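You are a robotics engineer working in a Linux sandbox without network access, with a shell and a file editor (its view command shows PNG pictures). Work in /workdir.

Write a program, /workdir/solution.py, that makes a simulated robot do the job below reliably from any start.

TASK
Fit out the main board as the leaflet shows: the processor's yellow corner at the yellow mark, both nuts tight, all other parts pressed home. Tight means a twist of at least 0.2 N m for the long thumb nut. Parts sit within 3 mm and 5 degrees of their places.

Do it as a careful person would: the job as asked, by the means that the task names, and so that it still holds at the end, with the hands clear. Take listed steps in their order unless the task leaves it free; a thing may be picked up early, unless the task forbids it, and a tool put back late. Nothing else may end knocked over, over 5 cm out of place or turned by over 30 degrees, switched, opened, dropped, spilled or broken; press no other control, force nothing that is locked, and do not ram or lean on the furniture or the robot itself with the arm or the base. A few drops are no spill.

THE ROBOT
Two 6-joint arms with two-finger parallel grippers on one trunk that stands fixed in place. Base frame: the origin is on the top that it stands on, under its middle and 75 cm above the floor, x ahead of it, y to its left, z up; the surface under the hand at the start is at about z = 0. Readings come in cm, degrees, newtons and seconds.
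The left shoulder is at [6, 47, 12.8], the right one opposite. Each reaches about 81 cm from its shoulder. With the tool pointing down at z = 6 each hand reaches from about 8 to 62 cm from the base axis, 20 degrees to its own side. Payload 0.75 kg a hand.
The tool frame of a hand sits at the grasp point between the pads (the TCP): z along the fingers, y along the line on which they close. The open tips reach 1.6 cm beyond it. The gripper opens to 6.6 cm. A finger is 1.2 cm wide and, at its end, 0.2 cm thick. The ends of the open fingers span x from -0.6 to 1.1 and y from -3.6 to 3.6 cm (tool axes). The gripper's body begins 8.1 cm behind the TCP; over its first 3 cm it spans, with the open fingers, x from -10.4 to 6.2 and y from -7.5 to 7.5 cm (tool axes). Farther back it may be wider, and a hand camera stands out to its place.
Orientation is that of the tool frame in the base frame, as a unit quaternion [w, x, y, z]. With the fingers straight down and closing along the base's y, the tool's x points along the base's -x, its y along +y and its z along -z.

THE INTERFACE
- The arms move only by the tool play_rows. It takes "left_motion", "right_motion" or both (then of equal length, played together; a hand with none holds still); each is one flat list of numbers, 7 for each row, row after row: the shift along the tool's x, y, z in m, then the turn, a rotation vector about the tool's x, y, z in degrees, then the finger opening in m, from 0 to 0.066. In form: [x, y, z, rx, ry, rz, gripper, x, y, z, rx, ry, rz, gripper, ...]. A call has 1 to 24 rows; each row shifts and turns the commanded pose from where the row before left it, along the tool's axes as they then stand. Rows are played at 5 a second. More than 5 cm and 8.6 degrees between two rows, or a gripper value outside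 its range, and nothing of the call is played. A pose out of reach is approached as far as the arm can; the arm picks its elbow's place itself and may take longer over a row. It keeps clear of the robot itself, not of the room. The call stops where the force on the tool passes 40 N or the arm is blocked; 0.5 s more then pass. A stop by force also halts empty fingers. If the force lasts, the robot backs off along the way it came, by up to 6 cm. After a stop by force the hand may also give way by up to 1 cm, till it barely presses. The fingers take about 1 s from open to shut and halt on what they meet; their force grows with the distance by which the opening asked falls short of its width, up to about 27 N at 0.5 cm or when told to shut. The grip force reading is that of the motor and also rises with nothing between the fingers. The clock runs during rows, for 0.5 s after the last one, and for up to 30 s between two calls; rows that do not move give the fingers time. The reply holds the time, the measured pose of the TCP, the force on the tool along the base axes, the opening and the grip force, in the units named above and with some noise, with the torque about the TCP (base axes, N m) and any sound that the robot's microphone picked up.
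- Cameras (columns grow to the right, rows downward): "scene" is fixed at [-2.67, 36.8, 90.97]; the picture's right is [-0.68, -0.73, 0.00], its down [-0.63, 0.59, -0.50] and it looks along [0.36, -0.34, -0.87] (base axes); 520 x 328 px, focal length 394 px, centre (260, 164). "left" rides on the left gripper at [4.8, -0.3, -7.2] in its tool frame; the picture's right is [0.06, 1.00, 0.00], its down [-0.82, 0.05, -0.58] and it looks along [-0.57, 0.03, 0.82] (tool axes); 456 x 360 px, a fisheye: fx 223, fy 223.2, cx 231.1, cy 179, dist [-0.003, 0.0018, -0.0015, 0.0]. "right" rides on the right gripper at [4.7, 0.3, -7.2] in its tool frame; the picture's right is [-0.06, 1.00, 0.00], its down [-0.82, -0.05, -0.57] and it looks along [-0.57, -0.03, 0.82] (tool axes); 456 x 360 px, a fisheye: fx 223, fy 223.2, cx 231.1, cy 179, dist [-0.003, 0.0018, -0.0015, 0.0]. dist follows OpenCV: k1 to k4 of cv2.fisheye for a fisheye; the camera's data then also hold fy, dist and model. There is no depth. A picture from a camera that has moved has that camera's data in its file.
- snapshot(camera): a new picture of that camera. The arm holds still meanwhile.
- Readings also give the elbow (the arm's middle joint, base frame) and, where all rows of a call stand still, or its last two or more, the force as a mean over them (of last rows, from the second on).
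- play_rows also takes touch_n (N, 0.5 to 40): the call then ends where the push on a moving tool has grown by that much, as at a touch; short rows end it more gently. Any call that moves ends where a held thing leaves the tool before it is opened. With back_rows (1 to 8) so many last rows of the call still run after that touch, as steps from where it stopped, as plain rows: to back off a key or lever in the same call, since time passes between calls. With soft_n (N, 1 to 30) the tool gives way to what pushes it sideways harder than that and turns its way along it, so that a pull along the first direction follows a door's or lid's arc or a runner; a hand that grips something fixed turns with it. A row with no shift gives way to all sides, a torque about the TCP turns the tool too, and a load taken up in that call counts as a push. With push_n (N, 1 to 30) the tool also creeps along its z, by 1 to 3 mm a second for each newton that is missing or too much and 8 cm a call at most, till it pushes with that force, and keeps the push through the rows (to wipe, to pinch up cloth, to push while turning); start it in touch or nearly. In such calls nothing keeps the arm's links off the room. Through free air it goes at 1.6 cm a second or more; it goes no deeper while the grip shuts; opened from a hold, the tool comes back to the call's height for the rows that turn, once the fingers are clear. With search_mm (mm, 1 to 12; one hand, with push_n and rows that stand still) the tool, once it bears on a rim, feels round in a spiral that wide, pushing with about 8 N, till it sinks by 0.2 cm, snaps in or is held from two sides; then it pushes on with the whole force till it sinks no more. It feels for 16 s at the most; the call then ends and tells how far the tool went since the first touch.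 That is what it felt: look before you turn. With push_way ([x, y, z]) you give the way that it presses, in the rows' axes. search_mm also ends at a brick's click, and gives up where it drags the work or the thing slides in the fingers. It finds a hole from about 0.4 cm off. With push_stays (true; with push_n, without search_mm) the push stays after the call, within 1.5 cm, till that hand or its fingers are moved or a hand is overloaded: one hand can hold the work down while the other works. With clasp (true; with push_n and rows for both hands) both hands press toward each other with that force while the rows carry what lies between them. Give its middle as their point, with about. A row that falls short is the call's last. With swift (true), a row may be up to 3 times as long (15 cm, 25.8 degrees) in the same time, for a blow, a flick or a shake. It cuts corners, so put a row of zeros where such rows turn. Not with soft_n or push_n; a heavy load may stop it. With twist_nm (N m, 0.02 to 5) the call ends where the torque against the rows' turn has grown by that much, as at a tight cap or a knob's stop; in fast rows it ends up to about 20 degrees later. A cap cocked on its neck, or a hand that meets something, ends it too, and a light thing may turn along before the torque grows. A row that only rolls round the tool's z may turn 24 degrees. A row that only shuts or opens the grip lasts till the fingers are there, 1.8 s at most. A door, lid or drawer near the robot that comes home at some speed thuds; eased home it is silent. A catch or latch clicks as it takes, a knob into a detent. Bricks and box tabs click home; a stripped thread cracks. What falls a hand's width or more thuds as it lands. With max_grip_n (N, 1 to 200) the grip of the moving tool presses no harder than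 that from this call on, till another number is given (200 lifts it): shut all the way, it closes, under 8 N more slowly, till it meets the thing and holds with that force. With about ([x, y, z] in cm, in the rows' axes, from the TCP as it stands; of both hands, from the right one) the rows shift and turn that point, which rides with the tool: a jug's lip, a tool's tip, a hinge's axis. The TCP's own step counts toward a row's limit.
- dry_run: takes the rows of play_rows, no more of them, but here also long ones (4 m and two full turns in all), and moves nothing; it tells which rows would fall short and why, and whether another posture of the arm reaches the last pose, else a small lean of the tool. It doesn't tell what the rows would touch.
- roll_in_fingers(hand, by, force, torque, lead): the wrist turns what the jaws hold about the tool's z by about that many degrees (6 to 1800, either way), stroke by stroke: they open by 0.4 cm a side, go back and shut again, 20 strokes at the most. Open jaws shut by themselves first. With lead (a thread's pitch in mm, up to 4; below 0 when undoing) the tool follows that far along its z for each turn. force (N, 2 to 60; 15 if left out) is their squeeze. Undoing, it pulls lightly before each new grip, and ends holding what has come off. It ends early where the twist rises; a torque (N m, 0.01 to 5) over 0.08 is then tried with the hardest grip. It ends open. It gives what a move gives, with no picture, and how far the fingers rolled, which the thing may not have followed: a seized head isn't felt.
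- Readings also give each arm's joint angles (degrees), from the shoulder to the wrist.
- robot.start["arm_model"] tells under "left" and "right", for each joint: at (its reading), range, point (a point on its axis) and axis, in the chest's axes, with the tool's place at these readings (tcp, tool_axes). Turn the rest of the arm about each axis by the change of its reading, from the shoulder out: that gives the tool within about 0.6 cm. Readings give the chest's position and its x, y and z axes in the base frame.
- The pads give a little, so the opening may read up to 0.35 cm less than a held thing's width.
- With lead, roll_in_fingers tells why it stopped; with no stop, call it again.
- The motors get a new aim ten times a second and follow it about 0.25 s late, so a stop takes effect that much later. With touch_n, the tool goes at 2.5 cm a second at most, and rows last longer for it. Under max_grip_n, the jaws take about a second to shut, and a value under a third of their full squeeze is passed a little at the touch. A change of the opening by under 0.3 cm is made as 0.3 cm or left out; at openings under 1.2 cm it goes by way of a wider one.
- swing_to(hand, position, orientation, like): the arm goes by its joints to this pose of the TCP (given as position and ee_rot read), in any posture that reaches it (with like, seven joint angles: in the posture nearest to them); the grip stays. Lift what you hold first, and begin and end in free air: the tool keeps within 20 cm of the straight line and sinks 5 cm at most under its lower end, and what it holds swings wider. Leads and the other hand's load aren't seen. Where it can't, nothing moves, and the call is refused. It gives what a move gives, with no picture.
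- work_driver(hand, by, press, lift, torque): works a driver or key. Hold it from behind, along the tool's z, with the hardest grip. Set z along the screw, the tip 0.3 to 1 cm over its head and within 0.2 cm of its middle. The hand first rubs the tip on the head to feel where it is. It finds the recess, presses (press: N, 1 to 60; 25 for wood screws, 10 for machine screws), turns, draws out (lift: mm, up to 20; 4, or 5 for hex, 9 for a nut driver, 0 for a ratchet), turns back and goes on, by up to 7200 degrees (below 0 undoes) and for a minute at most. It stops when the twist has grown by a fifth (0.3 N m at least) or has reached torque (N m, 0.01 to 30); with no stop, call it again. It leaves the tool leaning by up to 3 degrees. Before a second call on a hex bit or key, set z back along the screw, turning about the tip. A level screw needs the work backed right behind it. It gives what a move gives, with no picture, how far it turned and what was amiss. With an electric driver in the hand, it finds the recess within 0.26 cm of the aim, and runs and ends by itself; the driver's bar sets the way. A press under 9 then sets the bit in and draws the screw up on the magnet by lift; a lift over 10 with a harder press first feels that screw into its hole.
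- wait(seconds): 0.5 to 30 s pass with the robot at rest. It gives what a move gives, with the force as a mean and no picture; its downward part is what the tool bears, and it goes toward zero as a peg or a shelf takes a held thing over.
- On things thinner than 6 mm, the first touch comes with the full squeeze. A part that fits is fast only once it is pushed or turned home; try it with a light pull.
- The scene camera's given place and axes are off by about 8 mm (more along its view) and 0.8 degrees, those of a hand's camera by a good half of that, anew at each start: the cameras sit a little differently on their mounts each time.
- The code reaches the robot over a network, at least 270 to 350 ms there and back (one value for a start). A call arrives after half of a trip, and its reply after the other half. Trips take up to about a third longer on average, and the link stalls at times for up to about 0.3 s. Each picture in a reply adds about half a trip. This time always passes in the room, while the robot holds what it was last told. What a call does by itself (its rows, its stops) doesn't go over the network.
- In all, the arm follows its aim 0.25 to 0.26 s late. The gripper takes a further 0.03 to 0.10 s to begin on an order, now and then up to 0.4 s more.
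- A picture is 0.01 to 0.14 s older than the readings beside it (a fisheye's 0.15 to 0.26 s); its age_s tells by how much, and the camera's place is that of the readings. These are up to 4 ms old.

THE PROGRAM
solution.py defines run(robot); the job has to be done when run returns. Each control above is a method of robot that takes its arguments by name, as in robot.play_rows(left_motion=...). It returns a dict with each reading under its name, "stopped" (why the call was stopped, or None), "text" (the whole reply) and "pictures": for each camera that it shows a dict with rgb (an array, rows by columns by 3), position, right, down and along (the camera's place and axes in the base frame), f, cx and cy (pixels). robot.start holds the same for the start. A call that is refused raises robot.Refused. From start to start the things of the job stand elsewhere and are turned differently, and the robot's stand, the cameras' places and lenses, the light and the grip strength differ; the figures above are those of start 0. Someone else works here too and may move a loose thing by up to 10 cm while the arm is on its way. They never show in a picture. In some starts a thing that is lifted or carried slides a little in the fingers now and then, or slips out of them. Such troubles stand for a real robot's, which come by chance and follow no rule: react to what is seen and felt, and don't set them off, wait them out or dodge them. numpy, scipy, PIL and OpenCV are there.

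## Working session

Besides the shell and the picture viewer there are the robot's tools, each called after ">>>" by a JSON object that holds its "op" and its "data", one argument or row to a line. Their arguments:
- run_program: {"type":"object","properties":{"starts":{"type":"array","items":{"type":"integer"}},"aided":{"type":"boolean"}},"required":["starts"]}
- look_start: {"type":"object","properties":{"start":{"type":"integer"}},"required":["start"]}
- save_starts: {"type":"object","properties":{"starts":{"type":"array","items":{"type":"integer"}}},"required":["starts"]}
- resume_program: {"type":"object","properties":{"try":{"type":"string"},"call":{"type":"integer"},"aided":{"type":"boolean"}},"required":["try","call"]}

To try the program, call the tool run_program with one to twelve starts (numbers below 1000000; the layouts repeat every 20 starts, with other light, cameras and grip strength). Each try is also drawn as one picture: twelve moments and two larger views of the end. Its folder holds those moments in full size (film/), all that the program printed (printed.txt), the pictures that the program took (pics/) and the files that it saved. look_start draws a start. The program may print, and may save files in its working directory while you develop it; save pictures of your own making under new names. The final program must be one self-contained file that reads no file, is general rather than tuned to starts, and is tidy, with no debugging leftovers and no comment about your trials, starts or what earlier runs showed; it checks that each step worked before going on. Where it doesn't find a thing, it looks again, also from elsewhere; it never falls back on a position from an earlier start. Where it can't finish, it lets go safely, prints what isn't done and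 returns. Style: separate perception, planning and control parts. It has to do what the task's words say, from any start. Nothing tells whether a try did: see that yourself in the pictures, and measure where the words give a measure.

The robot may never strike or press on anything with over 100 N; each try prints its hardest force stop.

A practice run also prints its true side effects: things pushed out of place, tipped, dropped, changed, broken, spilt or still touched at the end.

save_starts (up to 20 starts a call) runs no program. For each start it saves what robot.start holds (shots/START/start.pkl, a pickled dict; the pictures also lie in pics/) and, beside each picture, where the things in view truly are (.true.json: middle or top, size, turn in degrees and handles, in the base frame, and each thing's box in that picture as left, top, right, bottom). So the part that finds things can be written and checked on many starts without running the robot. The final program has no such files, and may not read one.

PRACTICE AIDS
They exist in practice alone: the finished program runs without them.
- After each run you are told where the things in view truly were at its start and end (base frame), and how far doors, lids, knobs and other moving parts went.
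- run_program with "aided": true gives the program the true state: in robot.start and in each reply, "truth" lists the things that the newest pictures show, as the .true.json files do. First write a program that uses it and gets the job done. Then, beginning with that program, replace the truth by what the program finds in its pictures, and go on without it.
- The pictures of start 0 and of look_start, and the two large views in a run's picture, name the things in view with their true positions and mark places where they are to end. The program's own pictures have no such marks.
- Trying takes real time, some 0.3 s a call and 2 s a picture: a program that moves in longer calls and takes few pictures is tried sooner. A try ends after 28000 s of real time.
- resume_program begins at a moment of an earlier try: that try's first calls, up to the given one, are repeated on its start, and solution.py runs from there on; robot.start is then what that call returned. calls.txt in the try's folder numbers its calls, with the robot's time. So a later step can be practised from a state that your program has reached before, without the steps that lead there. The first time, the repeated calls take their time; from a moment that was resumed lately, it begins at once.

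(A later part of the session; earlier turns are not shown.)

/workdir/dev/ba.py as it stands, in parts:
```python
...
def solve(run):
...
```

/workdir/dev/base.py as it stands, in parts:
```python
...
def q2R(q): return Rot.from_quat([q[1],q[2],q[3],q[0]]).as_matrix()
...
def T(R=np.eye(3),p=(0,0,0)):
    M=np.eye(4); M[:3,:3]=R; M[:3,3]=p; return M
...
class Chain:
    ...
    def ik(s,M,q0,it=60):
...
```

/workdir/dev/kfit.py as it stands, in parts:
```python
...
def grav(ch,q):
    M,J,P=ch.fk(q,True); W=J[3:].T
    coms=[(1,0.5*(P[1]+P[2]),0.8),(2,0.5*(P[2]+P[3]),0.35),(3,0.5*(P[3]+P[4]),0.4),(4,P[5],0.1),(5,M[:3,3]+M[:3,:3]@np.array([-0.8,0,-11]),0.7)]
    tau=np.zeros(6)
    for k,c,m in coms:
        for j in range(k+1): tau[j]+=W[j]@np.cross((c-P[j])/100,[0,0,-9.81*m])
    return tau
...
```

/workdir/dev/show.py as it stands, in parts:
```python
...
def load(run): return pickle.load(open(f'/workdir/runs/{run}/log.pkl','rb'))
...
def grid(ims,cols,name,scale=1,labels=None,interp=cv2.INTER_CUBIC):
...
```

View /workdir/v/a.png

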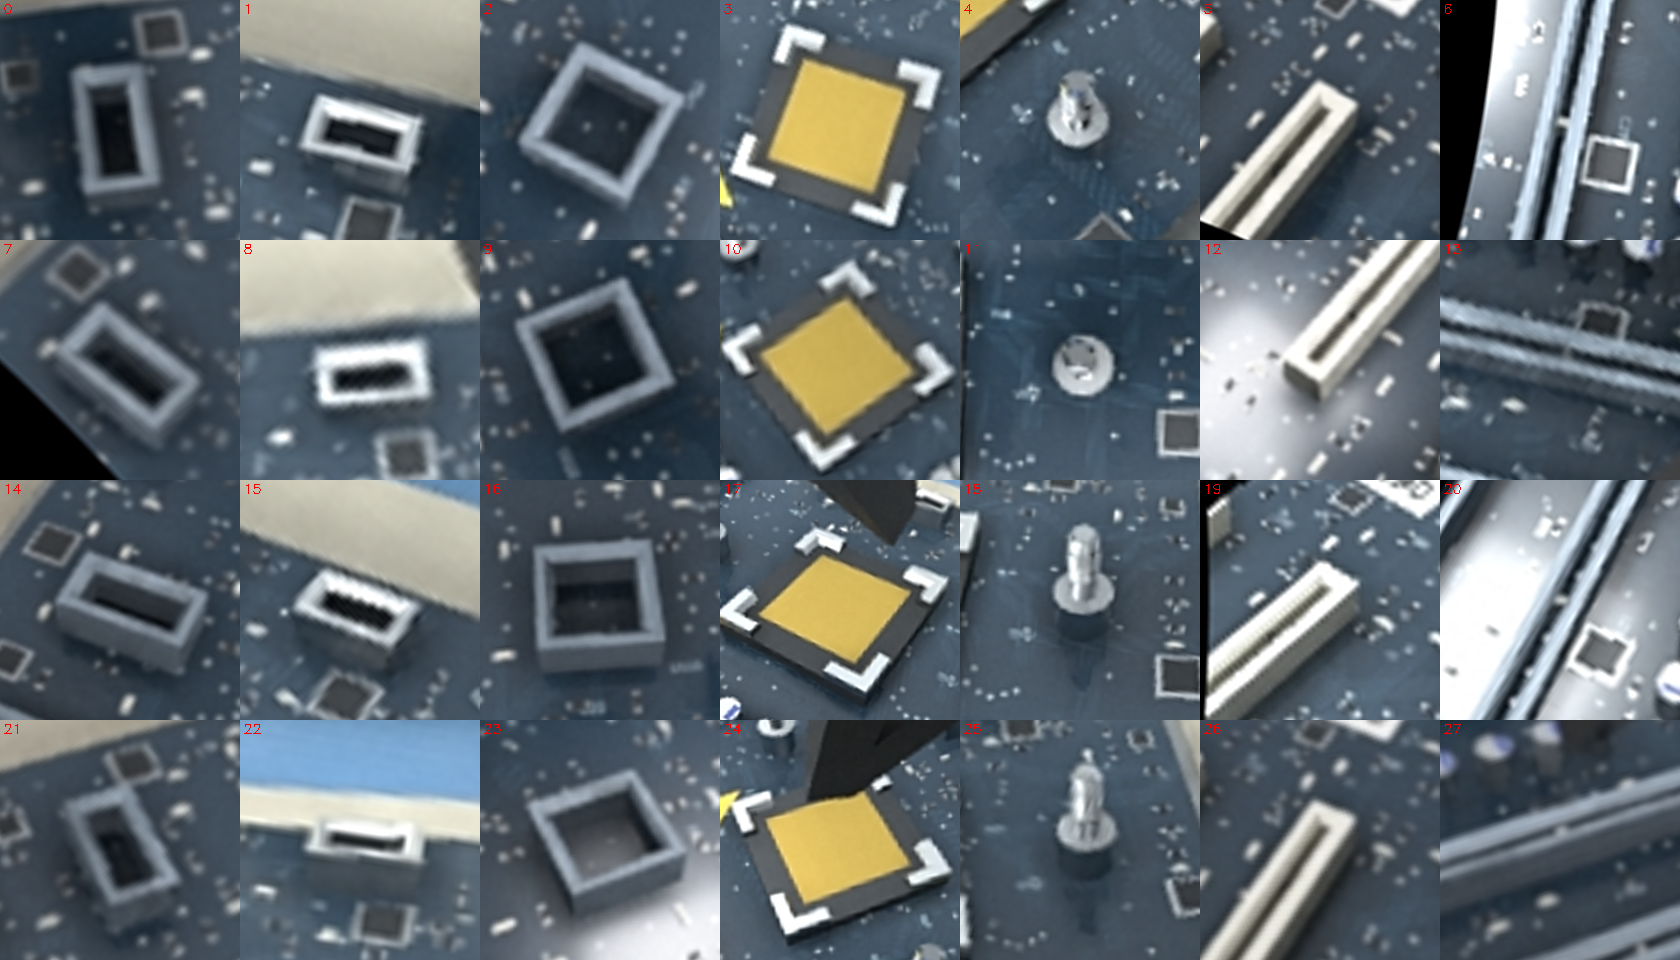

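```bash
mkdir -p /workdir/src && cd /workdir
cat > src/a_geometry.py <<'EOF'
import itertools
from dataclasses import dataclass, field

import cv2
import numpy as np
from scipy.spatial.transform import Rotation

# ======================================================================================
# Geometry. Lengths are in cm; a pose is a 4 x 4 matrix.
# ======================================================================================

X, Y, Z = np.eye(3)


def unit(v):
    v = np.asarray(v, float)
    return v / (np.linalg.norm(v, axis=-1, keepdims=True) + 1e-12)


def rot(v):
    """Rotation matrix of a rotation vector in radians."""
    return cv2.Rodrigues(np.asarray(v, float))[0]


def turn(axis, degrees):
    return rot(unit(axis) * np.radians(degrees))


def rotvec(R):
    return Rotation.from_matrix(R[:3, :3]).as_rotvec()


def angle(R):
    """Angle of a rotation in degrees."""
    return np.degrees(np.arccos(np.clip((np.trace(R[:3, :3]) - 1) / 2, -1, 1)))


def between(a, b):
    """Smallest rotation that turns direction a into direction b."""
    axis = np.cross(unit(a), unit(b))
    return rot(unit(axis) * np.arctan2(np.linalg.norm(axis), unit(a) @ unit(b)))


def pose(R=np.eye(3), p=(0, 0, 0)):
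    M = np.eye(4)
    M[:3, :3], M[:3, 3] = R, p
    return M


def shift(p):
    return pose(p=p)


def inv(M):
    return pose(M[:3, :3].T, -M[:3, :3].T @ M[:3, 3])


def apply(M, points):
    return np.asarray(points) @ M[:3, :3].T + M[:3, 3]


def nudge(M, d):
    """Pose M shifted by d[:3] and turned about its own origin by d[3:], in world axes."""
    return pose(rot(d[3:]) @ M[:3, :3], M[:3, 3] + d[:3])


def difference(A, B):
    """The nudge that takes B to A."""
    return np.r_[A[:3, 3] - B[:3, 3], rotvec(A[:3, :3] @ B[:3, :3].T)]


def blend(A, B, s):
    return nudge(A, s * difference(B, A))


class Piece:
    """A convex body between two rings of corners."""

    def __init__(self, low, high, colour):
        low, high = np.asarray(low, float), np.asarray(high, float)
        n = len(low)
        nxt = np.roll(np.arange(n), -1)
        self.colour = np.array(colour, float)
        self.corners = np.vstack([low, high])
        self.centre = self.corners.mean(0)
        self.radius = np.linalg.norm(self.corners - self.centre, axis=1).max()
        sides = np.cross(high[nxt] - low, high - low[nxt])
        caps = [np.cross(r - r[0], r[nxt] - r[0]).sum(0) for r in (low, high)]
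        normals = unit(np.vstack([sides, caps]))
        on = np.vstack([(low + high + low[nxt] + high[nxt]) / 4, low.mean(0), high.mean(0)])
        self.normals = normals * np.sign(((on - self.centre) * normals).sum(1))[:, None]
        self.offsets = (on * self.normals).sum(1)
        self.round = n > 8
        self.edges = [edge for i in range(n) for edge in (
            (i, nxt[i], i, n, False), (n + i, n + nxt[i], i, n + 1, False), (i, n + i, i, (i - 1) % n, self.round))]


def prism(outline, z0, z1, colour):
    outline = np.asarray(outline, float)
    return Piece(np.c_[outline, np.full(len(outline), z0)], np.c_[outline, np.full(len(outline), z1)], colour)


def box(x, y, length, width, z0, z1, colour):
    corners = np.array([[-1, -1], [1, -1], [1, 1], [-1, 1]]) * [length / 2, width / 2] + [x, y]
    return prism(corners, z0, z1, colour)


def disc(x, y, diameter, z0, z1, colour, sides=16):
    a = np.arange(sides) * 2 * np.pi / sides
    return prism(np.c_[np.cos(a), np.sin(a)] * diameter / 2 * (1 + 3.3 / sides ** 2) + [x, y], z0, z1, colour)


def frame(x, y, length, width, wall, z0, z1, colour):
    """Four walls round a pocket; length and width are the outer ones."""
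    return [box(x + s * (length - wall) / 2, y, wall, width, z0, z1, colour) for s in (-1, 1)] + \
           [box(x, y + s * (width - wall) / 2, length, wall, z0, z1, colour) for s in (-1, 1)]


class Solid:
    """A union of convex pieces, with points spread along its edges."""

    def __init__(self, pieces, spacing=0.15):
        self.pieces = pieces
        self.corners = np.vstack([p.corners for p in pieces])
        self.low, self.high = self.corners.min(0), self.corners.max(0)
        self.centres = np.array([p.centre for p in pieces])
        self.radii = np.array([p.radius for p in pieces])
        self.radius = np.linalg.norm(self.corners, axis=1).max()
        rows, first = [], 0
        for piece in pieces:
            for i, j, a, b, smooth in piece.edges:
                count = max(1, round(np.linalg.norm(piece.corners[i] - piece.corners[j]) / spacing))
                rows += [(first + i, first + j, (k + 0.5) / count, smooth, *piece.normals[a], *piece.normals[b])
                         for k in range(count)]
            first += len(piece.corners)
        rows = np.array(rows)
        self.ends, self.share, self.smooth = rows[:, :2].astype(int), rows[:, 2:3], rows[:, 3] > 0
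        self.flanks = rows[:, 4:].reshape(-1, 2, 3)
        start, end = self.corners[self.ends[:, 0]], self.corners[self.ends[:, 1]]
        self.points, self.tangents = start + self.share * (end - start), unit(end - start)

    def clearance(self, points, reach=3.0):
        """Roughly how far each point (own axes) is from the solid, up to reach; below 0 inside."""
        gap = np.full(len(points), reach)
        low, high = points.min(0) - reach, points.max(0) + reach
        for piece in self.pieces:
            if (piece.corners.max(0) > low).all() and (piece.corners.min(0) < high).all():
                gap = np.minimum(gap, (points @ piece.normals.T - piece.offsets).max(1))
        return gap


@dataclass
class Hits:
    """What rays meet first: distance, index of the body, its colour, the face's normal and a number for the face."""
    depth: np.ndarray
    body: np.ndarray
    colour: np.ndarray
    normal: np.ndarray
    face: np.ndarray


def cast(bodies, origin, rays):
    """Casts unit rays from one origin at (solid, pose) pairs."""
    n = len(rays)
    hits = Hits(np.full(n, 1e3), np.full(n, -1), np.zeros((n, 3)), np.zeros((n, 3)), np.full(n, -1))
    for index, (solid, M) in enumerate(bodies):
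        o, v = apply(inv(M), origin), rays @ M[:3, :3]
        towards = solid.centres - o
        cone = np.sqrt(np.maximum((towards ** 2).sum(1) - solid.radii ** 2, 0))
        near = towards @ v.T >= np.where(cone > 0, cone, -1e3)[:, None]
        for k in np.flatnonzero(near.any(1)):
            piece, chosen = solid.pieces[k], np.flatnonzero(near[k])
            slope = piece.normals @ v[chosen].T
            t = (piece.offsets - piece.normals @ o)[:, None] / np.where(np.abs(slope) < 1e-9, 1e-9, slope)
            entry = np.where(slope <= -1e-9, t, -1e3)
            enter = entry.max(0)
            ok = (enter > 0) & (enter < np.where(slope > -1e-9, t, 1e3).min(0)) & (enter < hits.depth[chosen])
            side, chosen = entry[:, ok].argmax(0), chosen[ok]
            hits.depth[chosen], hits.body[chosen], hits.colour[chosen] = enter[ok], index, piece.colour
            hits.normal[chosen] = piece.normals[side] @ M[:3, :3].T
            hits.face[chosen] = (index * 256 + k) * 32 + side
    return hits
EOF
cat > src/c_camera.py <<'EOF'
# ======================================================================================
# Perception: pictures, and fitting models to their edges
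# ======================================================================================

OPPONENT = np.array([[0.33, 0.34, 0.33], [1.0, -1.0, 0.0], [0.5, 0.5, -1.0]])


class Lens:
    """A fisheye lens."""

    def __init__(self, picture):
        self.f = np.array([picture["f"], picture["fy"]])
        self.c = np.array([picture["cx"], picture["cy"]])
        self.k = np.r_[np.array(picture["dist"])[::-1], 1.0]
        self.height, self.width = picture["rgb"].shape[:2]
        self.grid = self.rays(np.dstack(np.meshgrid(np.arange(self.width), np.arange(self.height))))

    def project(self, points):
        r = np.hypot(points[..., 0], points[..., 1]) + 1e-12
        theta = np.arctan2(r, points[..., 2])
        return points[..., :2] * (theta * np.polyval(self.k, theta ** 2) / r)[..., None] * self.f + self.c

    def rays(self, pixels):
        xy = (np.asarray(pixels, float) - self.c) / self.f
        d = np.linalg.norm(xy, axis=-1) + 1e-12
        theta = d
        for _ in range(3):
            theta = d / np.polyval(self.k, theta ** 2)
        return np.concatenate([xy * (np.sin(theta) / d)[..., None], np.cos(theta)[..., None]], -1)


@dataclass
class View:
    """A picture with its lens, the camera's pose and the pixels that show the room rather than the hand."""
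    rgb: np.ndarray
    lens: Lens
    pose: np.ndarray
    free: np.ndarray

    def project(self, points):
        return self.lens.project((np.asarray(points) - self.pose[:3, 3]) @ self.pose[:3, :3])

    def rays(self, pixels):
        return self.lens.rays(pixels) @ self.pose[:3, :3].T

    def shows(self, pixels):
        u, v = np.moveaxis(np.round(pixels).astype(int), -1, 0)
        inside = (u >= 0) & (u < self.lens.width) & (v >= 0) & (v < self.lens.height)
        return inside & self.free[v * inside, u * inside]

    def sample(self, pixels, image=None):
        pixels = pixels.astype(np.float32)
        image = self.rgb if image is None else image
        return cv2.remap(image, pixels[..., 0], pixels[..., 1], cv2.INTER_LINEAR, borderMode=cv2.BORDER_REPLICATE)


def shaded(hits):
    """The colour to expect where rays hit: faces that look up are the brightest."""
    return hits.colour * (0.62 + 0.38 * hits.normal[:, 2:3])


@dataclass
class Edges:
    """Visible edge points of a solid in one view: their indices, and the change of colour to expect across them."""
    index: np.ndarray
    contrast: np.ndarray


def edge_frames(view, solid, M, index):
    """World points, their pixels and the edges' unit normals in the picture."""
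    points = apply(M, solid.points[index])
    pixels = view.project(points)
    along = unit(view.project(points + 0.01 * solid.tangents[index] @ M[:3, :3].T) - pixels)
    return points, pixels, along[:, ::-1] * [-1, 1]


def visible_edges(view, solid, M, others):
    eye = view.pose[:3, 3]
    sight = unit(apply(inv(M), eye) - solid.points)
    facing = (np.einsum("nfk,nk->nf", solid.flanks, sight) > 0).sum(1)
    across = np.abs((solid.tangents * sight).sum(1)) < 0.95
    index = np.flatnonzero(np.where(solid.smooth, facing == 1, facing > 0) & across)
    index = index[view.shows(view.project(apply(M, solid.points[index])))]
    points, pixels, normals = edge_frames(view, solid, M, index)
    hits = cast([(solid, M)] + others, eye, view.rays(np.vstack([pixels - 0.7 * normals, pixels + 0.7 * normals])))
    n, distance = len(index), np.linalg.norm(points - eye, axis=1)
    depth, own = hits.depth.reshape(2, n), hits.body.reshape(2, n) == 0
    seen = (own & (np.abs(depth - distance) < 0.02 * distance)).any(0) & (depth > 0.975 * distance).all(0)
    colours = shaded(hits) @ OPPONENT.T
    contrast = colours[n:] - colours[:n]
    seen &= np.linalg.norm(contrast, axis=1) > 10
    return Edges(index[seen], contrast[seen])


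def measure_edges(view, solid, M, edges, reach):
    """Looks up to reach pixels across each edge point for the expected change of colour.

    Returns the points, how their offsets change with their world positions, the offsets found and their weights."""
    points, pixels, normals = edge_frames(view, solid, M, edges.index)
    if not len(points):
        return points, points, np.zeros(0), np.zeros(0)
    steps = np.arange(-reach - 1.5, reach + 1.51, 0.5)
    lines = pixels[:, None] + steps[:, None] * normals[:, None]
    along = normals[:, None, ::-1] * [-1, 1]
    strip = sum(view.sample(lines + s * along) for s in (-1, 0, 1)) / 3
    level = np.einsum("nsc,nc->ns", strip, unit(edges.contrast) @ OPPONENT)
    rise = level[:, 3:] + level[:, 2:-1] - level[:, 1:-2] - level[:, :-3]
    rise = (rise[:, 1:] + rise[:, :-1]) / 4
    free = view.shows(lines)
    before, middle, after = rise[:, :-2], rise[:, 1:-1], rise[:, 2:]
    expected = np.linalg.norm(edges.contrast, axis=1)
    strength = np.minimum(middle / (0.4 * expected[:, None] + 4), 1 + middle / 1e3)
    peaks = np.where((middle >= before) & (middle > after) & free[:, :-6] & free[:, 6:], strength, 0)
    best = (peaks * np.exp(-0.7 * (steps[3:-3] / reach) ** 2)).argmax(1)
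    rows = np.arange(len(best))
    a, b, c = before[rows, best], middle[rows, best], after[rows, best]
    offsets = steps[3:-3][best] + 0.25 * np.clip((a - c) / np.minimum(a - 2 * b + c, -1e-6), -1, 1)
    weights = np.where(peaks[rows, best] > 0.2, peaks[rows, best], 0) * np.minimum(b / 25, 1)
    gradient = np.stack([((view.project(points + 0.01 * e) - pixels) * normals).sum(1) / 0.01 for e in (X, Y, Z)], 1)
    return points, gradient, offsets, weights


def robust_step(J, offsets, weights, scale, information, error):
    """Gauss-Newton step that mostly ignores offsets beyond scale, drawn toward error by the given information.

    Returns the step and the information that the offsets hold."""
    step = np.zeros(J.shape[1])
    for s in (3 * scale, 2 * scale, scale, scale):
        w = weights / (1 + ((offsets - J @ step) / s) ** 2) ** 2 / max(scale, 0.7) ** 2
        H = J.T @ (J * w[:, None])
        step = np.linalg.solve(H + information, J.T @ (w * offsets) + information @ error)
    return step, H


def spread(cm, degrees):
    """Information matrix of a pose that is known to so many cm and degrees."""
    return np.diag(1 / np.r_[np.broadcast_to(cm, 3), np.radians(np.broadcast_to(degrees, 3))] ** 2)


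@dataclass
class Fit:
    """A fitted pose, its information matrix and the share of the model's edge points that the pictures bear out."""
    pose: np.ndarray
    information: np.ndarray
    support: float
    count: int


def fit_pose(views, solid, M, others, information, reaches=(6, 4, 3, 2, 2), prior=None):
    """Refines the pose M of a solid, which stands among the other bodies, from its edges in the views."""
    prior = M if prior is None else prior
    drawn, H, support, count = None, np.zeros((6, 6)), 0.0, 0
    for reach in reaches:
        if drawn is None or angle(inv(drawn) @ M) > 3 or np.linalg.norm(drawn[:3, 3] - M[:3, 3]) > 0.3:
            drawn, edges = M, [visible_edges(view, solid, M, others) for view in views]
        found = [measure_edges(view, solid, M, e, reach) for view, e in zip(views, edges)]
        points, gradient, offsets, weights = (np.concatenate(column) for column in zip(*found))
        J = np.hstack([gradient, np.cross(points - M[:3, 3], gradient)])
        step, H = robust_step(J, offsets, weights, 0.35 * reach, information, difference(prior, M))
        M, count = nudge(M, step), len(offsets)
        support = (np.minimum(2 * weights, 1) * (np.abs(offsets - J @ step) < 1)).sum() / max(count, 10)
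    return Fit(M, H, support, count)
EOF
cat > dev/eng.py <<'EOF'
"""exec the src pieces into this namespace, plus dev helpers"""
import glob as _g, pickle, sys, time, os
os.environ.setdefault('OPENBLAS_NUM_THREADS','1'); os.environ.setdefault('OMP_NUM_THREADS','1')
for _f in sorted(_g.glob('/workdir/src/[a-z]_*.py')): exec(compile(open(_f).read(),_f,'exec'))
sys.path.insert(0,'/workdir/dev')
from show import grid, load, snaps
np.set_printoptions(precision=3,suppress=True,linewidth=170)
def overlay(view,bodies,others=[],scale=3,centre=None,half=60,cols=[(255,0,0),(0,255,0),(255,0,255),(0,255,255)]):
    im=np.clip(view.rgb,0,255).astype(np.uint8); o=np.zeros(2)
    if centre is not None:
        c=view.project(np.array(centre,float)) if len(centre)==3 else np.array(centre); o=np.round(c)-half
        im=cv2.warpAffine(im,np.array([[1,0,-o[0]],[0,1,-o[1]]],float),(2*half,2*half))
    im=cv2.resize(im,None,fx=scale,fy=scale,interpolation=cv2.INTER_CUBIC)
    for k,(s,M) in enumerate(bodies):
        e=visible_edges(view,s,M,others+[b for j,b in enumerate(bodies) if j!=k]); uv=(view.project(apply(M,s.points[e.index]))-o+0.5)*scale-0.5
        for u,v in np.round(uv).astype(int):
            if 0<=u<im.shape[1]-1 and 0<=v<im.shape[0]-1: im[v:v+1+(scale>2),u:u+1+(scale>2)]=cols[k%len(cols)]
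    return im
def fit_shape(build,P,obs,free,iters=(3,2,2,1.5,1.5),sig=0.1,pose_info=None,spacing=0.15):
    """obs: list of [views, M, others]; poses refined too. P dict is updated."""
    P0=dict(P)
    for reach in iters:
        S=Solid(build(P),spacing); D=[]
        for k in free:
            c=np.vstack([p.corners for p in build({**P,k:P[k]+0.001})]); d=(c-S.corners)/0.001
            D.append(d[S.ends[:,0]]*(1-S.share)+d[S.ends[:,1]]*S.share)
        D=np.array(D); n=len(free); H=np.eye(n)/sig**2; g=np.array([P0[k]-P[k] for k in free])/sig**2; rs=[]
        for ob in obs:
            views,M,others=ob[:3]
            if pose_info is not None: M=ob[1]=fit_pose(views,S,M,others,pose_info,(reach,reach)).pose
            Hl=np.zeros((n+6,n+6)); gl=np.zeros(n+6)
            for v in views:
                e=visible_edges(v,S,M,others); pts,gr,off,w=measure_edges(v,S,M,e,reach)
                J=np.hstack([np.einsum('knc,nc->nk',D[:,e.index],gr@M[:3,:3]),gr,np.cross(pts-M[:3,3],gr)])
                w=w/(1+(off/(0.4*reach))**2)**2/0.49; Hl+=J.T@(J*w[:,None]); gl+=J.T@(w*off); rs.append(np.abs(off[w>0.1]))
            A=Hl[n:,n:]+(pose_info if pose_info is not None else np.eye(6)*1e12)
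            H+=Hl[:n,:n]-Hl[:n,n:]@np.linalg.solve(A,Hl[n:,:n]); g+=gl[:n]-Hl[:n,n:]@np.linalg.solve(A,gl[n:])
        st=np.linalg.solve(H,g)
        for k,s in zip(free,st): P[k]=P[k]+1.3*s
    sd=np.sqrt(np.diag(np.linalg.inv(H)))
    print('med px',np.median(np.concatenate(rs)).round(3),' '.join(f'{k}={P[k]:.3f}'+('?' if s>0.02 else '') for k,s in zip(free,sd)))
    return P
EOF
cat > dev/boardfit.py <<'EOF'
from eng import *
PCB=(52,72,94); SLATE=(115,135,160); STEEL=(225,228,232); IVORY=(225,222,205); GOLD=(215,175,75); DARK=(70,70,74); MAT=(200,194,175); YEL=(235,205,80)
P=dict(L=19,W=24.4,tl=20,tw=25.4,tz=-0.4,
 mx=6.94,my0=10.68,my1=7.3,my2=3.93,ml=2.5,mw=1.2,mt=0.25,mh=0.8,
 px=8.6,py0=-0.93,py1=-4.45,py2=-8.0,pl=1.0,pw=1.8,pt=0.25,ph=0.9,
 cx=0.5,cy=3.98,cl=2.05,ct=0.25,ch=0.7,bx=-6.1,by=4.78,bl=1.35,bt=0.25,bh=0.7,
 sx=-3.56,sy0=10.65,sy1=7.48,sl=5.8,sw=0.9,st=0.28,sh=0.9,
 rx0=-4.74,rx1=-7.41,ry=-4.5,rl=0.85,rw=13.5,rt=0.25,rh=0.7,
 ux=2.39,uy=-4.5,gl=3.2,gw=3.05,uh=0.5,ul=4.8,uw=4.6,kl=4.8,kw=4.45,kt=0.35,ka=1.2,kh=0.8,
 oy0=0.4,oy1=-9.4,ox=2.4,od=1.3,oh=1.0,sd=0.6,so=2.6,
 lx=2.44,ly=9.25,ll=1.2,lw=3.25,ax=-0.99,ay=-1.08,aa=1.35,qx=-2.2,qy0=-1.4,qd=-1.03,qr=0.65,qh=1.0)
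def build(P):
    g=type('G',(),P); p=[box(0,0,g.L,g.W,-0.16,0,PCB)]
    for y in (g.my0,g.my1,g.my2): p+=frame(g.mx,y,g.ml,g.mw,g.mt,0,g.mh,SLATE)
    for y in (g.py0,g.py1,g.py2): p+=frame(g.px,y,g.pl,g.pw,g.pt,0,g.ph,STEEL)
    p+=frame(g.cx,g.cy,g.cl,g.cl,g.ct,0,g.ch,SLATE)+frame(g.bx,g.by,g.bl,g.bl,g.bt,0,g.bh,SLATE)
    for y in (g.sy0,g.sy1): p+=frame(g.sx,y,g.sl,g.sw,g.st,0,g.sh,IVORY)
    for x in (g.rx0,g.rx1): p+=frame(x,g.ry,g.rl,g.rw,g.rt,0,g.rh,SLATE)
    p+=[box(g.ux,g.uy,g.ul,g.uw,0,g.uh,DARK),box(g.ux,g.uy,g.gl,g.gw,0,g.uh+0.01,GOLD)]
    for a in (-1,1):
        for b in (-1,1):
            p+=[box(g.ux+a*(g.kl-g.kt)/2,g.uy+b*(g.kw-g.ka)/2,g.kt,g.ka,g.uh,g.kh,STEEL),box(g.ux+a*(g.kl-g.ka)/2,g.uy+b*(g.kw-g.kt)/2,g.ka,g.kt,g.uh,g.kh,STEEL)]
    for y in (g.oy0,g.oy1): p+=[disc(g.ox,y,g.od,0,g.oh,(190,192,196)),disc(g.ox,y,g.sd,g.oh,g.so,(200,200,205))]
    p+=[box(g.lx,g.ly,g.ll,g.lw,0,0.01,(235,235,235)),prism([(g.ax,g.ay),(g.ax,g.ay-g.aa),(g.ax+g.aa,g.ay)],0,0.01,YEL)]
    for i in range(7): p+=[disc(g.qx,g.qy0+i*g.qd,g.qr,0,g.qh-0.02,(50,55,70),10),disc(g.qx,g.qy0+i*g.qd,g.qr,g.qh-0.02,g.qh,(200,205,230),10)]
    p+=[box(0,0,g.tl,g.tw,-2.3,g.tz,(195,198,204))]
    return p
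GROUND=[(Solid([box(0,0,60,80,-3,-2.3,MAT)],50),np.eye(4))]
def views_of(run,centre):
    D,zb=pickle.load(open(f'/workdir/runs/{run}/ba2.pkl','rb')); masks=pickle.load(open(f'/workdir/runs/{run}/masks.pkl','rb'))
    lens=Lens(D[0][0][3]); V=[]
    for e,M in D:
        v=View(e[3]['rgb'].astype(np.float32),lens,shift(-np.r_[centre,zb])@M,masks[e[1]]>0); v.e=e; V.append(v)
    return V
if __name__=='__main__':
    V=views_of('003_start1',[50-475.5*0.025,17-557*0.025])
    V=[v for v in V if v.pose[2,3]<17]; print(len(V))
    t=time.time(); obs=[[V,np.eye(4),GROUND]]
    fit_shape(build,P,obs,list(P),iters=(4,3,3,2,2,2,1.5,1.5,1.5),spacing=0.2); print(time.time()-t)
    S=Solid(build(P),0.2); pickle.dump(P,open('/workdir/dev/boardP.pkl','wb'))
    grid([overlay(V[i],[(S,np.eye(4))],GROUND,scale=2)[::-1,::-1] for i in [2,8,16,22]],2,'a')
EOF
cd dev && time python3 boardfit.py
```

```text
22
med px 0.205 L=18.930 W=24.361 tl=20.444 tw=25.828 tz=-0.974 mx=6.940 my0=10.475 my1=7.261 my2=4.049 ml=2.764 mw=1.207 mt=0.271 mh=0.745 px=8.779 py0=-0.763 py1=-4.465 py2=-8.176 pl=1.028 pw=1.799 pt=0.395 ph=0.771 cx=0.432 cy=4.036 cl=2.000 ct=0.267 ch=0.758 bx=-5.978 by=4.726 bl=1.396 bt=0.223 bh=0.769 sx=-3.476 sy0=10.459 sy1=7.441 sl=5.683 sw=0.831 st=0.312 sh=0.696 rx0=-4.673 rx1=-7.475 ry=-4.487 rl=0.793 rw=13.568 rt=0.257 rh=0.701 ux=2.252 uy=-4.483 gl=3.342 gw=3.176 uh=0.660 ul=4.859 uw=4.853 kl=4.854 kw=4.844 kt=0.597 ka=1.241 kh=0.663 oy0=0.532 oy1=-9.493 ox=2.245 od=1.209 oh=0.903 sd=0.549 so=2.411 lx=2.434 ly=9.245 ll=1.154 lw=3.259 ax=-0.983 ay=-1.057 aa=1.372 qx=-2.363 qy0=-1.193 qd=-1.101 qr=0.664 qh=0.779
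9.448572397232056Traceback (most recent call last):
  File "/workdir/dev/boardfit.py", line 41, in <module>
    grid([overlay(V[i],[(S,np.eye(4))],GROUND,scale=2)[::-1,::-1] for i in [2,8,16,22]],2,'a')
                  ~^^^
IndexError: list index out of range

real	0m9.962s
user	0m9.770s
sys	0m0.108s
```

View /workdir/v/a.png

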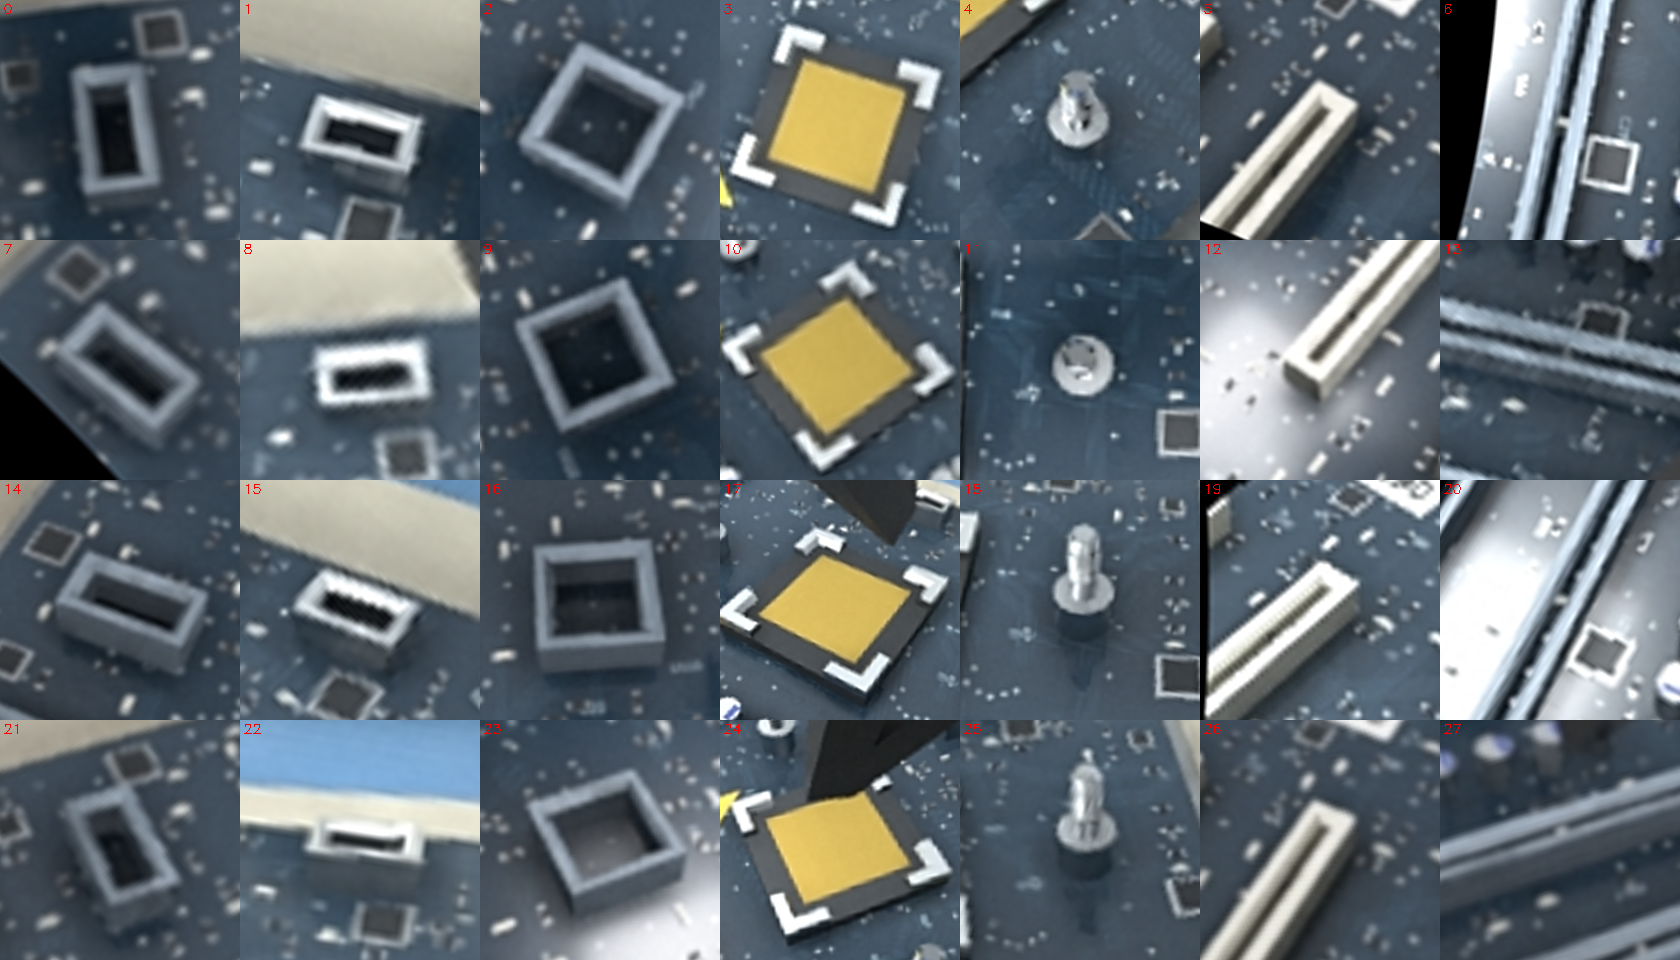

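```bash
cd /workdir && cat > /tmp/t.py <<'EOF'
import sys; sys.path.insert(0,'/workdir/dev')
from eng import *
ims=[]
for s in range(20):
    st=pickle.load(open(f'/workdir/shots/{s}/start.pkl','rb')); o=[]
    for k in ['left','right']:
        g=st['pictures'][k]['rgb'].astype(np.float32).mean(2); gr=np.hypot(cv2.Sobel(g,-1,1,0),cv2.Sobel(g,-1,0,1))/8
        o+=[int(np.percentile(gr,99.5)/np.percentile(g,90)*100),int(np.percentile(g,90))]
    print(s,o,st['left_position'],st['right_position'],end=' | ' if s%2==0 else '\n')
    ims.append(st['pictures']['left']['rgb'][::-1,::-1][120:,:300])
grid(ims,5,'a',1.2)
EOF
python3 /tmp/t.py
```

```text
0 [30, 211, 38, 240] [31.55, 15.78, 22.79] [32.41, -13.85, 27.28] | 1 [29, 221, 36, 205] [31.65, 15.67, 26.31] [34.67, -6.94, 25.08]
2 [31, 189, 23, 198] [39.24, 25.6, 22.77] [33.38, -11.41, 22.67] | 3 [32, 209, 34, 224] [32.64, 13.26, 22.7] [31.73, -15.38, 22.76]
4 [36, 213, 31, 233] [33.69, 10.48, 26.71] [31.97, -14.94, 22.81] | 5 [32, 223, 30, 223] [34.02, 9.28, 22.66] [32.81, -12.98, 22.69]
6 [23, 218, 35, 233] [31.12, 16.67, 22.82] [33.97, -9.36, 22.67] | 7 [23, 248, 31, 238] [32.96, 12.54, 22.72] [32.88, -12.71, 25.48]
8 [34, 208, 34, 242] [33.06, 12.24, 22.71] [31.69, -15.44, 26.61] | 9 [28, 229, 29, 232] [31.33, 16.24, 22.82] [27.54, -8.63, 28.21]
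10 [31, 223, 26, 213] [31.63, 15.62, 22.76] [33.94, -9.62, 22.65] | 11 [22, 229, 26, 225] [36.15, 20.85, 22.76] [27.68, -8.28, 27.93]
12 [32, 226, 32, 205] [28.3, 5.52, 26.65] [40.74, -28.36, 22.82] | 13 [31, 214, 29, 223] [31.0, 16.92, 27.47] [32.84, -12.79, 22.73]
14 [38, 207, 35, 210] [34.43, 7.53, 22.68] [32.7, -26.08, 26.92] | 15 [25, 215, 38, 205] [34.21, 24.01, 25.18] [27.89, -7.38, 27.88]
16 [26, 230, 32, 228] [32.44, 13.79, 25.78] [31.71, -15.36, 22.78] | 17 [31, 211, 36, 193] [28.68, 2.57, 22.61] [29.24, -19.81, 27.67]
18 [28, 236, 27, 253] [32.38, 26.47, 29.32] [28.78, -2.48, 22.63] | 19 [33, 243, 31, 246] [28.83, 1.28, 22.59] [34.04, -24.13, 22.87]
```

View /workdir/v/a.png

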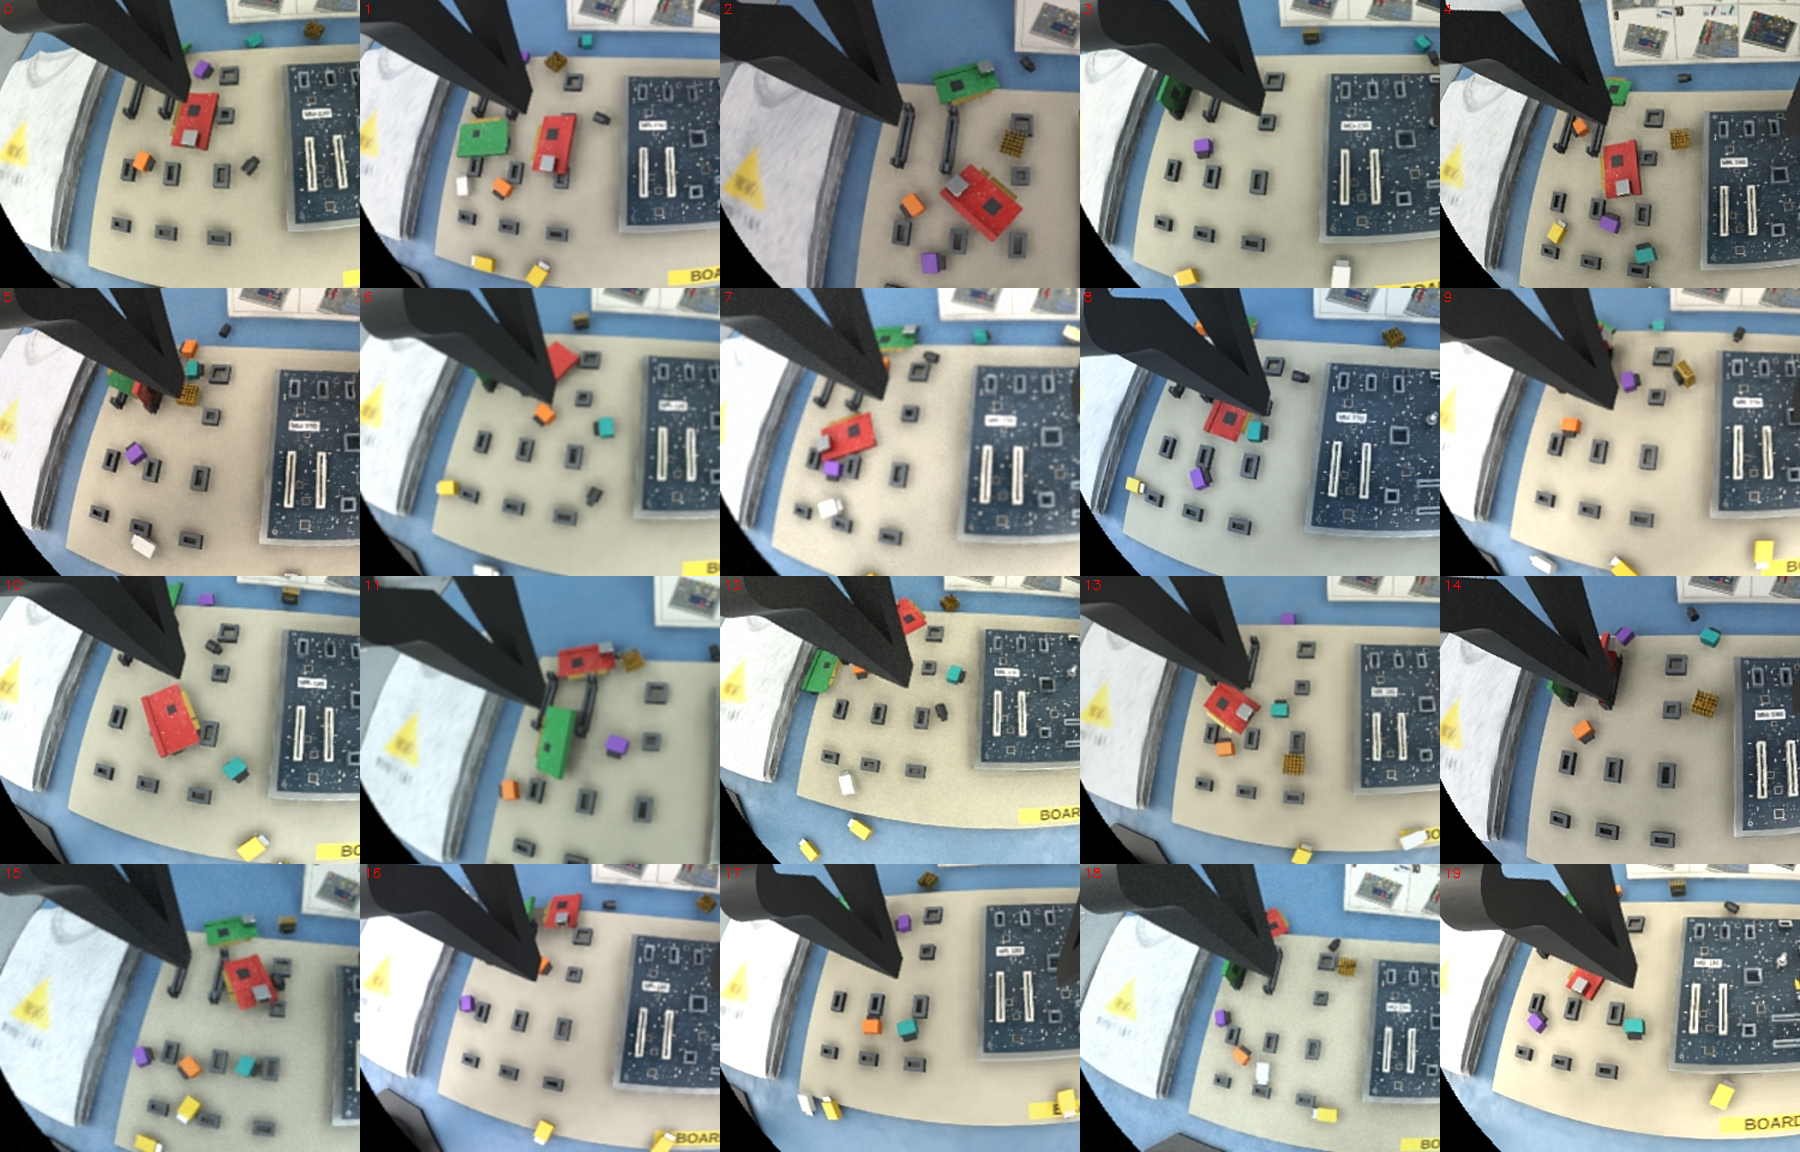

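```bash
cd /workdir && cat > /tmp/t.py <<'EOF'
import sys; sys.path.insert(0,'/workdir/dev')
from kfit import *
for run in ['003_start0','003_start1','003_start2']:
  log=load(run); st=pickle.load(open(f'/workdir/shots/{run[-1]}/start.pkl','rb'))
  for side in ['left','right']:
    ch=Chain(st['arm_model'][side],np.array(st['chest position']))
    cmd=T(q2R(st[side+'_ee_rot']),st[side+'_position']); qc=ch.ik(cmd,ch.at)[0]; E=[];Dr=[];G=[]
    for e in log:
        if e[0]=='play' and e[1]==side:
            qs=[qc]
            for r in e[2]:
                cmd=cmd@T(rot(np.radians(r[3:6])),np.array(r[:3])*100); qc=ch.ik(cmd,qc)[0]; qs.append(qc)
            if len(qs)<5 or len(e[2])==24: continue
            qm=ch.ik(T(q2R(e[4][side+'_ee_rot']),e[4][side+'_position']),qc)[0]
            E.append(np.degrees(qm-qc)); Dr.append(np.degrees(qs[-1]-qs[-4])); G.append(grav(ch,qc))
    E=np.array(E);Dr=np.array(Dr)
    print(run,side,'pos dir',np.array([np.median(E[Dr[:,j]>1.5,j]) for j in range(6)]),'sd',np.array([np.std(E[Dr[:,j]>1.5,j]) for j in range(6)]),'neg',np.array([np.median(E[Dr[:,j]<-1.5,j]) for j in range(6)]),'sd',np.array([np.std(E[Dr[:,j]<-1.5,j]) for j in range(6)]))
    if run[-1]=='1' and side=='left':
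        for a,b in list(zip(E,Dr))[:26]: print('   ',a,b.round(0))
EOF
python3 /tmp/t.py 2>&1 | grep -v Warn
```

```text
003_start0 left pos dir [ 0.01 -0.1  -0.67 -0.23  0.21 -0.35] sd [0.23 0.41 0.39 0.11 0.61 0.37] neg [ 0.06  1.23 -0.06  0.24  0.52  0.17] sd [0.1  0.44 0.8  0.32 0.33 0.3 ]
003_start0 right pos dir [-0.04 -0.18 -0.43 -0.29  0.19 -0.27] sd [0.15 0.47 0.52 0.25 0.54 0.33] neg [0.09 1.27 0.04 0.3  0.56 0.17] sd [0.12 0.4  0.73 0.18 0.34 0.23]
003_start1 left pos dir [ 0.07 -0.18 -0.81 -0.34  0.15 -0.25] sd [0.07 0.35 0.3  0.23 0.37 0.29] neg [0.06 1.25 0.07 0.35 0.56 0.24] sd [0.08 0.26 0.66 0.22 0.3  0.3 ]
    [ 0.05 -0.54 -0.22  0.45  0.4   0.3 ] [ -3.   5.   2.  -2. -14.  -2.]
    [ 0.2   0.58  0.89  0.33 -0.01  0.04] [-1.  0. -8. -1.  6. -2.]
    [ 0.09  0.07 -0.49  0.28  0.8  -0.04] [ 4.  7. -6. -0.  1.  4.]
    [ 0.16 -0.18  0.34  0.35 -0.04 -0.02] [ -1.   2. -12.  -1.   7.  -3.]
    [-0.08  1.22 -0.76 -0.35  0.15 -0.21] [ 1. -4.  6.  5.  6.  2.]
    [-0.02 -0.22 -0.23 -0.25 -0.14  0.16] [ -4.  14. -21.  14.  18.   5.]
    [ 0.01  1.28 -0.53 -0.    0.56  0.17] [ -1. -11.  19.   4. -20.  -7.]
    [-0.03  0.7  -0.56 -0.04  0.03  0.24] [  7.   0.   2. -18.   0.  10.]
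    [ 0.35 -0.12  0.1  -0.32  0.15  0.33] [ -1.   4.  -7.   3.   8. -14.]
    [ 0.16  0.22 -0.45 -0.14  0.45 -0.26] [-0. -0.  0. -0. -0. 16.]
    [ 0.14 -0.27  0.16 -0.21  0.07  0.12] [ -1.   2.  -3.   1.   4. -16.]
    [-0.08 -0.34  0.34 -0.07  0.09 -0.43] [ 0.  1. -3. -1.  5. 15.]
    [ 0.16 -0.25  0.55 -0.27  0.21 -0.26] [ 4.  7. -3.  0. -3.  4.]
    [ 0.07 -0.08 -0.06 -0.47  0.    0.16] [ -4.   9. -12.  12.  13.  -1.]
    [ 0.17  1.4  -0.85 -0.57  0.75  0.55] [ -0. -10.  18.   5. -21.  -7.]
    [ 0.05 -0.27  0.31 -0.02  0.25 -0.34] [  6.   3.  -2. -18.   5.  11.]
    [ 0.26 -0.11  0.18 -0.55  0.14  0.24] [ -1.   3.  -6.   4.   7. -15.]
    [ 0.2   0.2  -0.43 -0.35  0.23 -0.25] [-0. -0.  0. -0. -0. 16.]
    [ 0.28 -0.2   0.08 -0.85  0.44  0.56] [ -1.   2.  -2.   2.   4. -17.]
    [ 0.27  0.18 -0.3  -0.04  0.52 -0.19] [-1.  1. -4. -1.  7. 14.]
    [ 0.11 -0.07 -0.16 -0.1   1.05  0.01] [-0.  6. -2.  0. -4. -0.]
    [ 0.14  1.11 -2.35 -0.09  1.49  0.4 ] [ -3.  13. -20.  11.  19.   2.]
    [ 0.24  1.79 -1.29 -0.44  0.97  0.48] [ -2. -10.  19.   6. -20.  -8.]
    [-0.02  0.85 -0.81  0.42  0.45 -0.88] [  6.   0.   2. -20.   0.  14.]
    [ 0.18  0.05 -0.32 -0.03  0.52 -0.23] [ -1.   4.  -7.   3.   8. -15.]
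    [ 0.21  0.26 -0.7  -0.2   0.87 -0.26] [-0. -0.  0. -0. -0. 16.]
003_start1 right pos dir [ 0.03 -0.54 -0.32 -0.19 -0.17 -0.19] sd [0.11 0.39 0.35 0.13 0.39 0.27] neg [ 0.08  0.94  0.55  0.33  0.49 -0.01] sd [0.06 0.47 0.77 0.29 0.3  0.12]
003_start2 left pos dir [ 0.02 -0.1  -0.78 -0.59  0.2  -0.26] sd [0.1  0.27 0.3  0.23 0.33 0.25] neg [ 0.1   1.17  0.07 -0.03  0.59  0.24] sd [0.07 0.4  0.53 0.16 0.28 0.32]
003_start2 right pos dir [ 0.01 -0.32 -0.37 -0.26  0.13 -0.27] sd [0.07 0.28 0.25 0.23 0.25 0.27] neg [0.08 1.07 0.25 0.16 0.35 0.13] sd [0.12 0.51 0.48 0.17 0.23 0.24]
```

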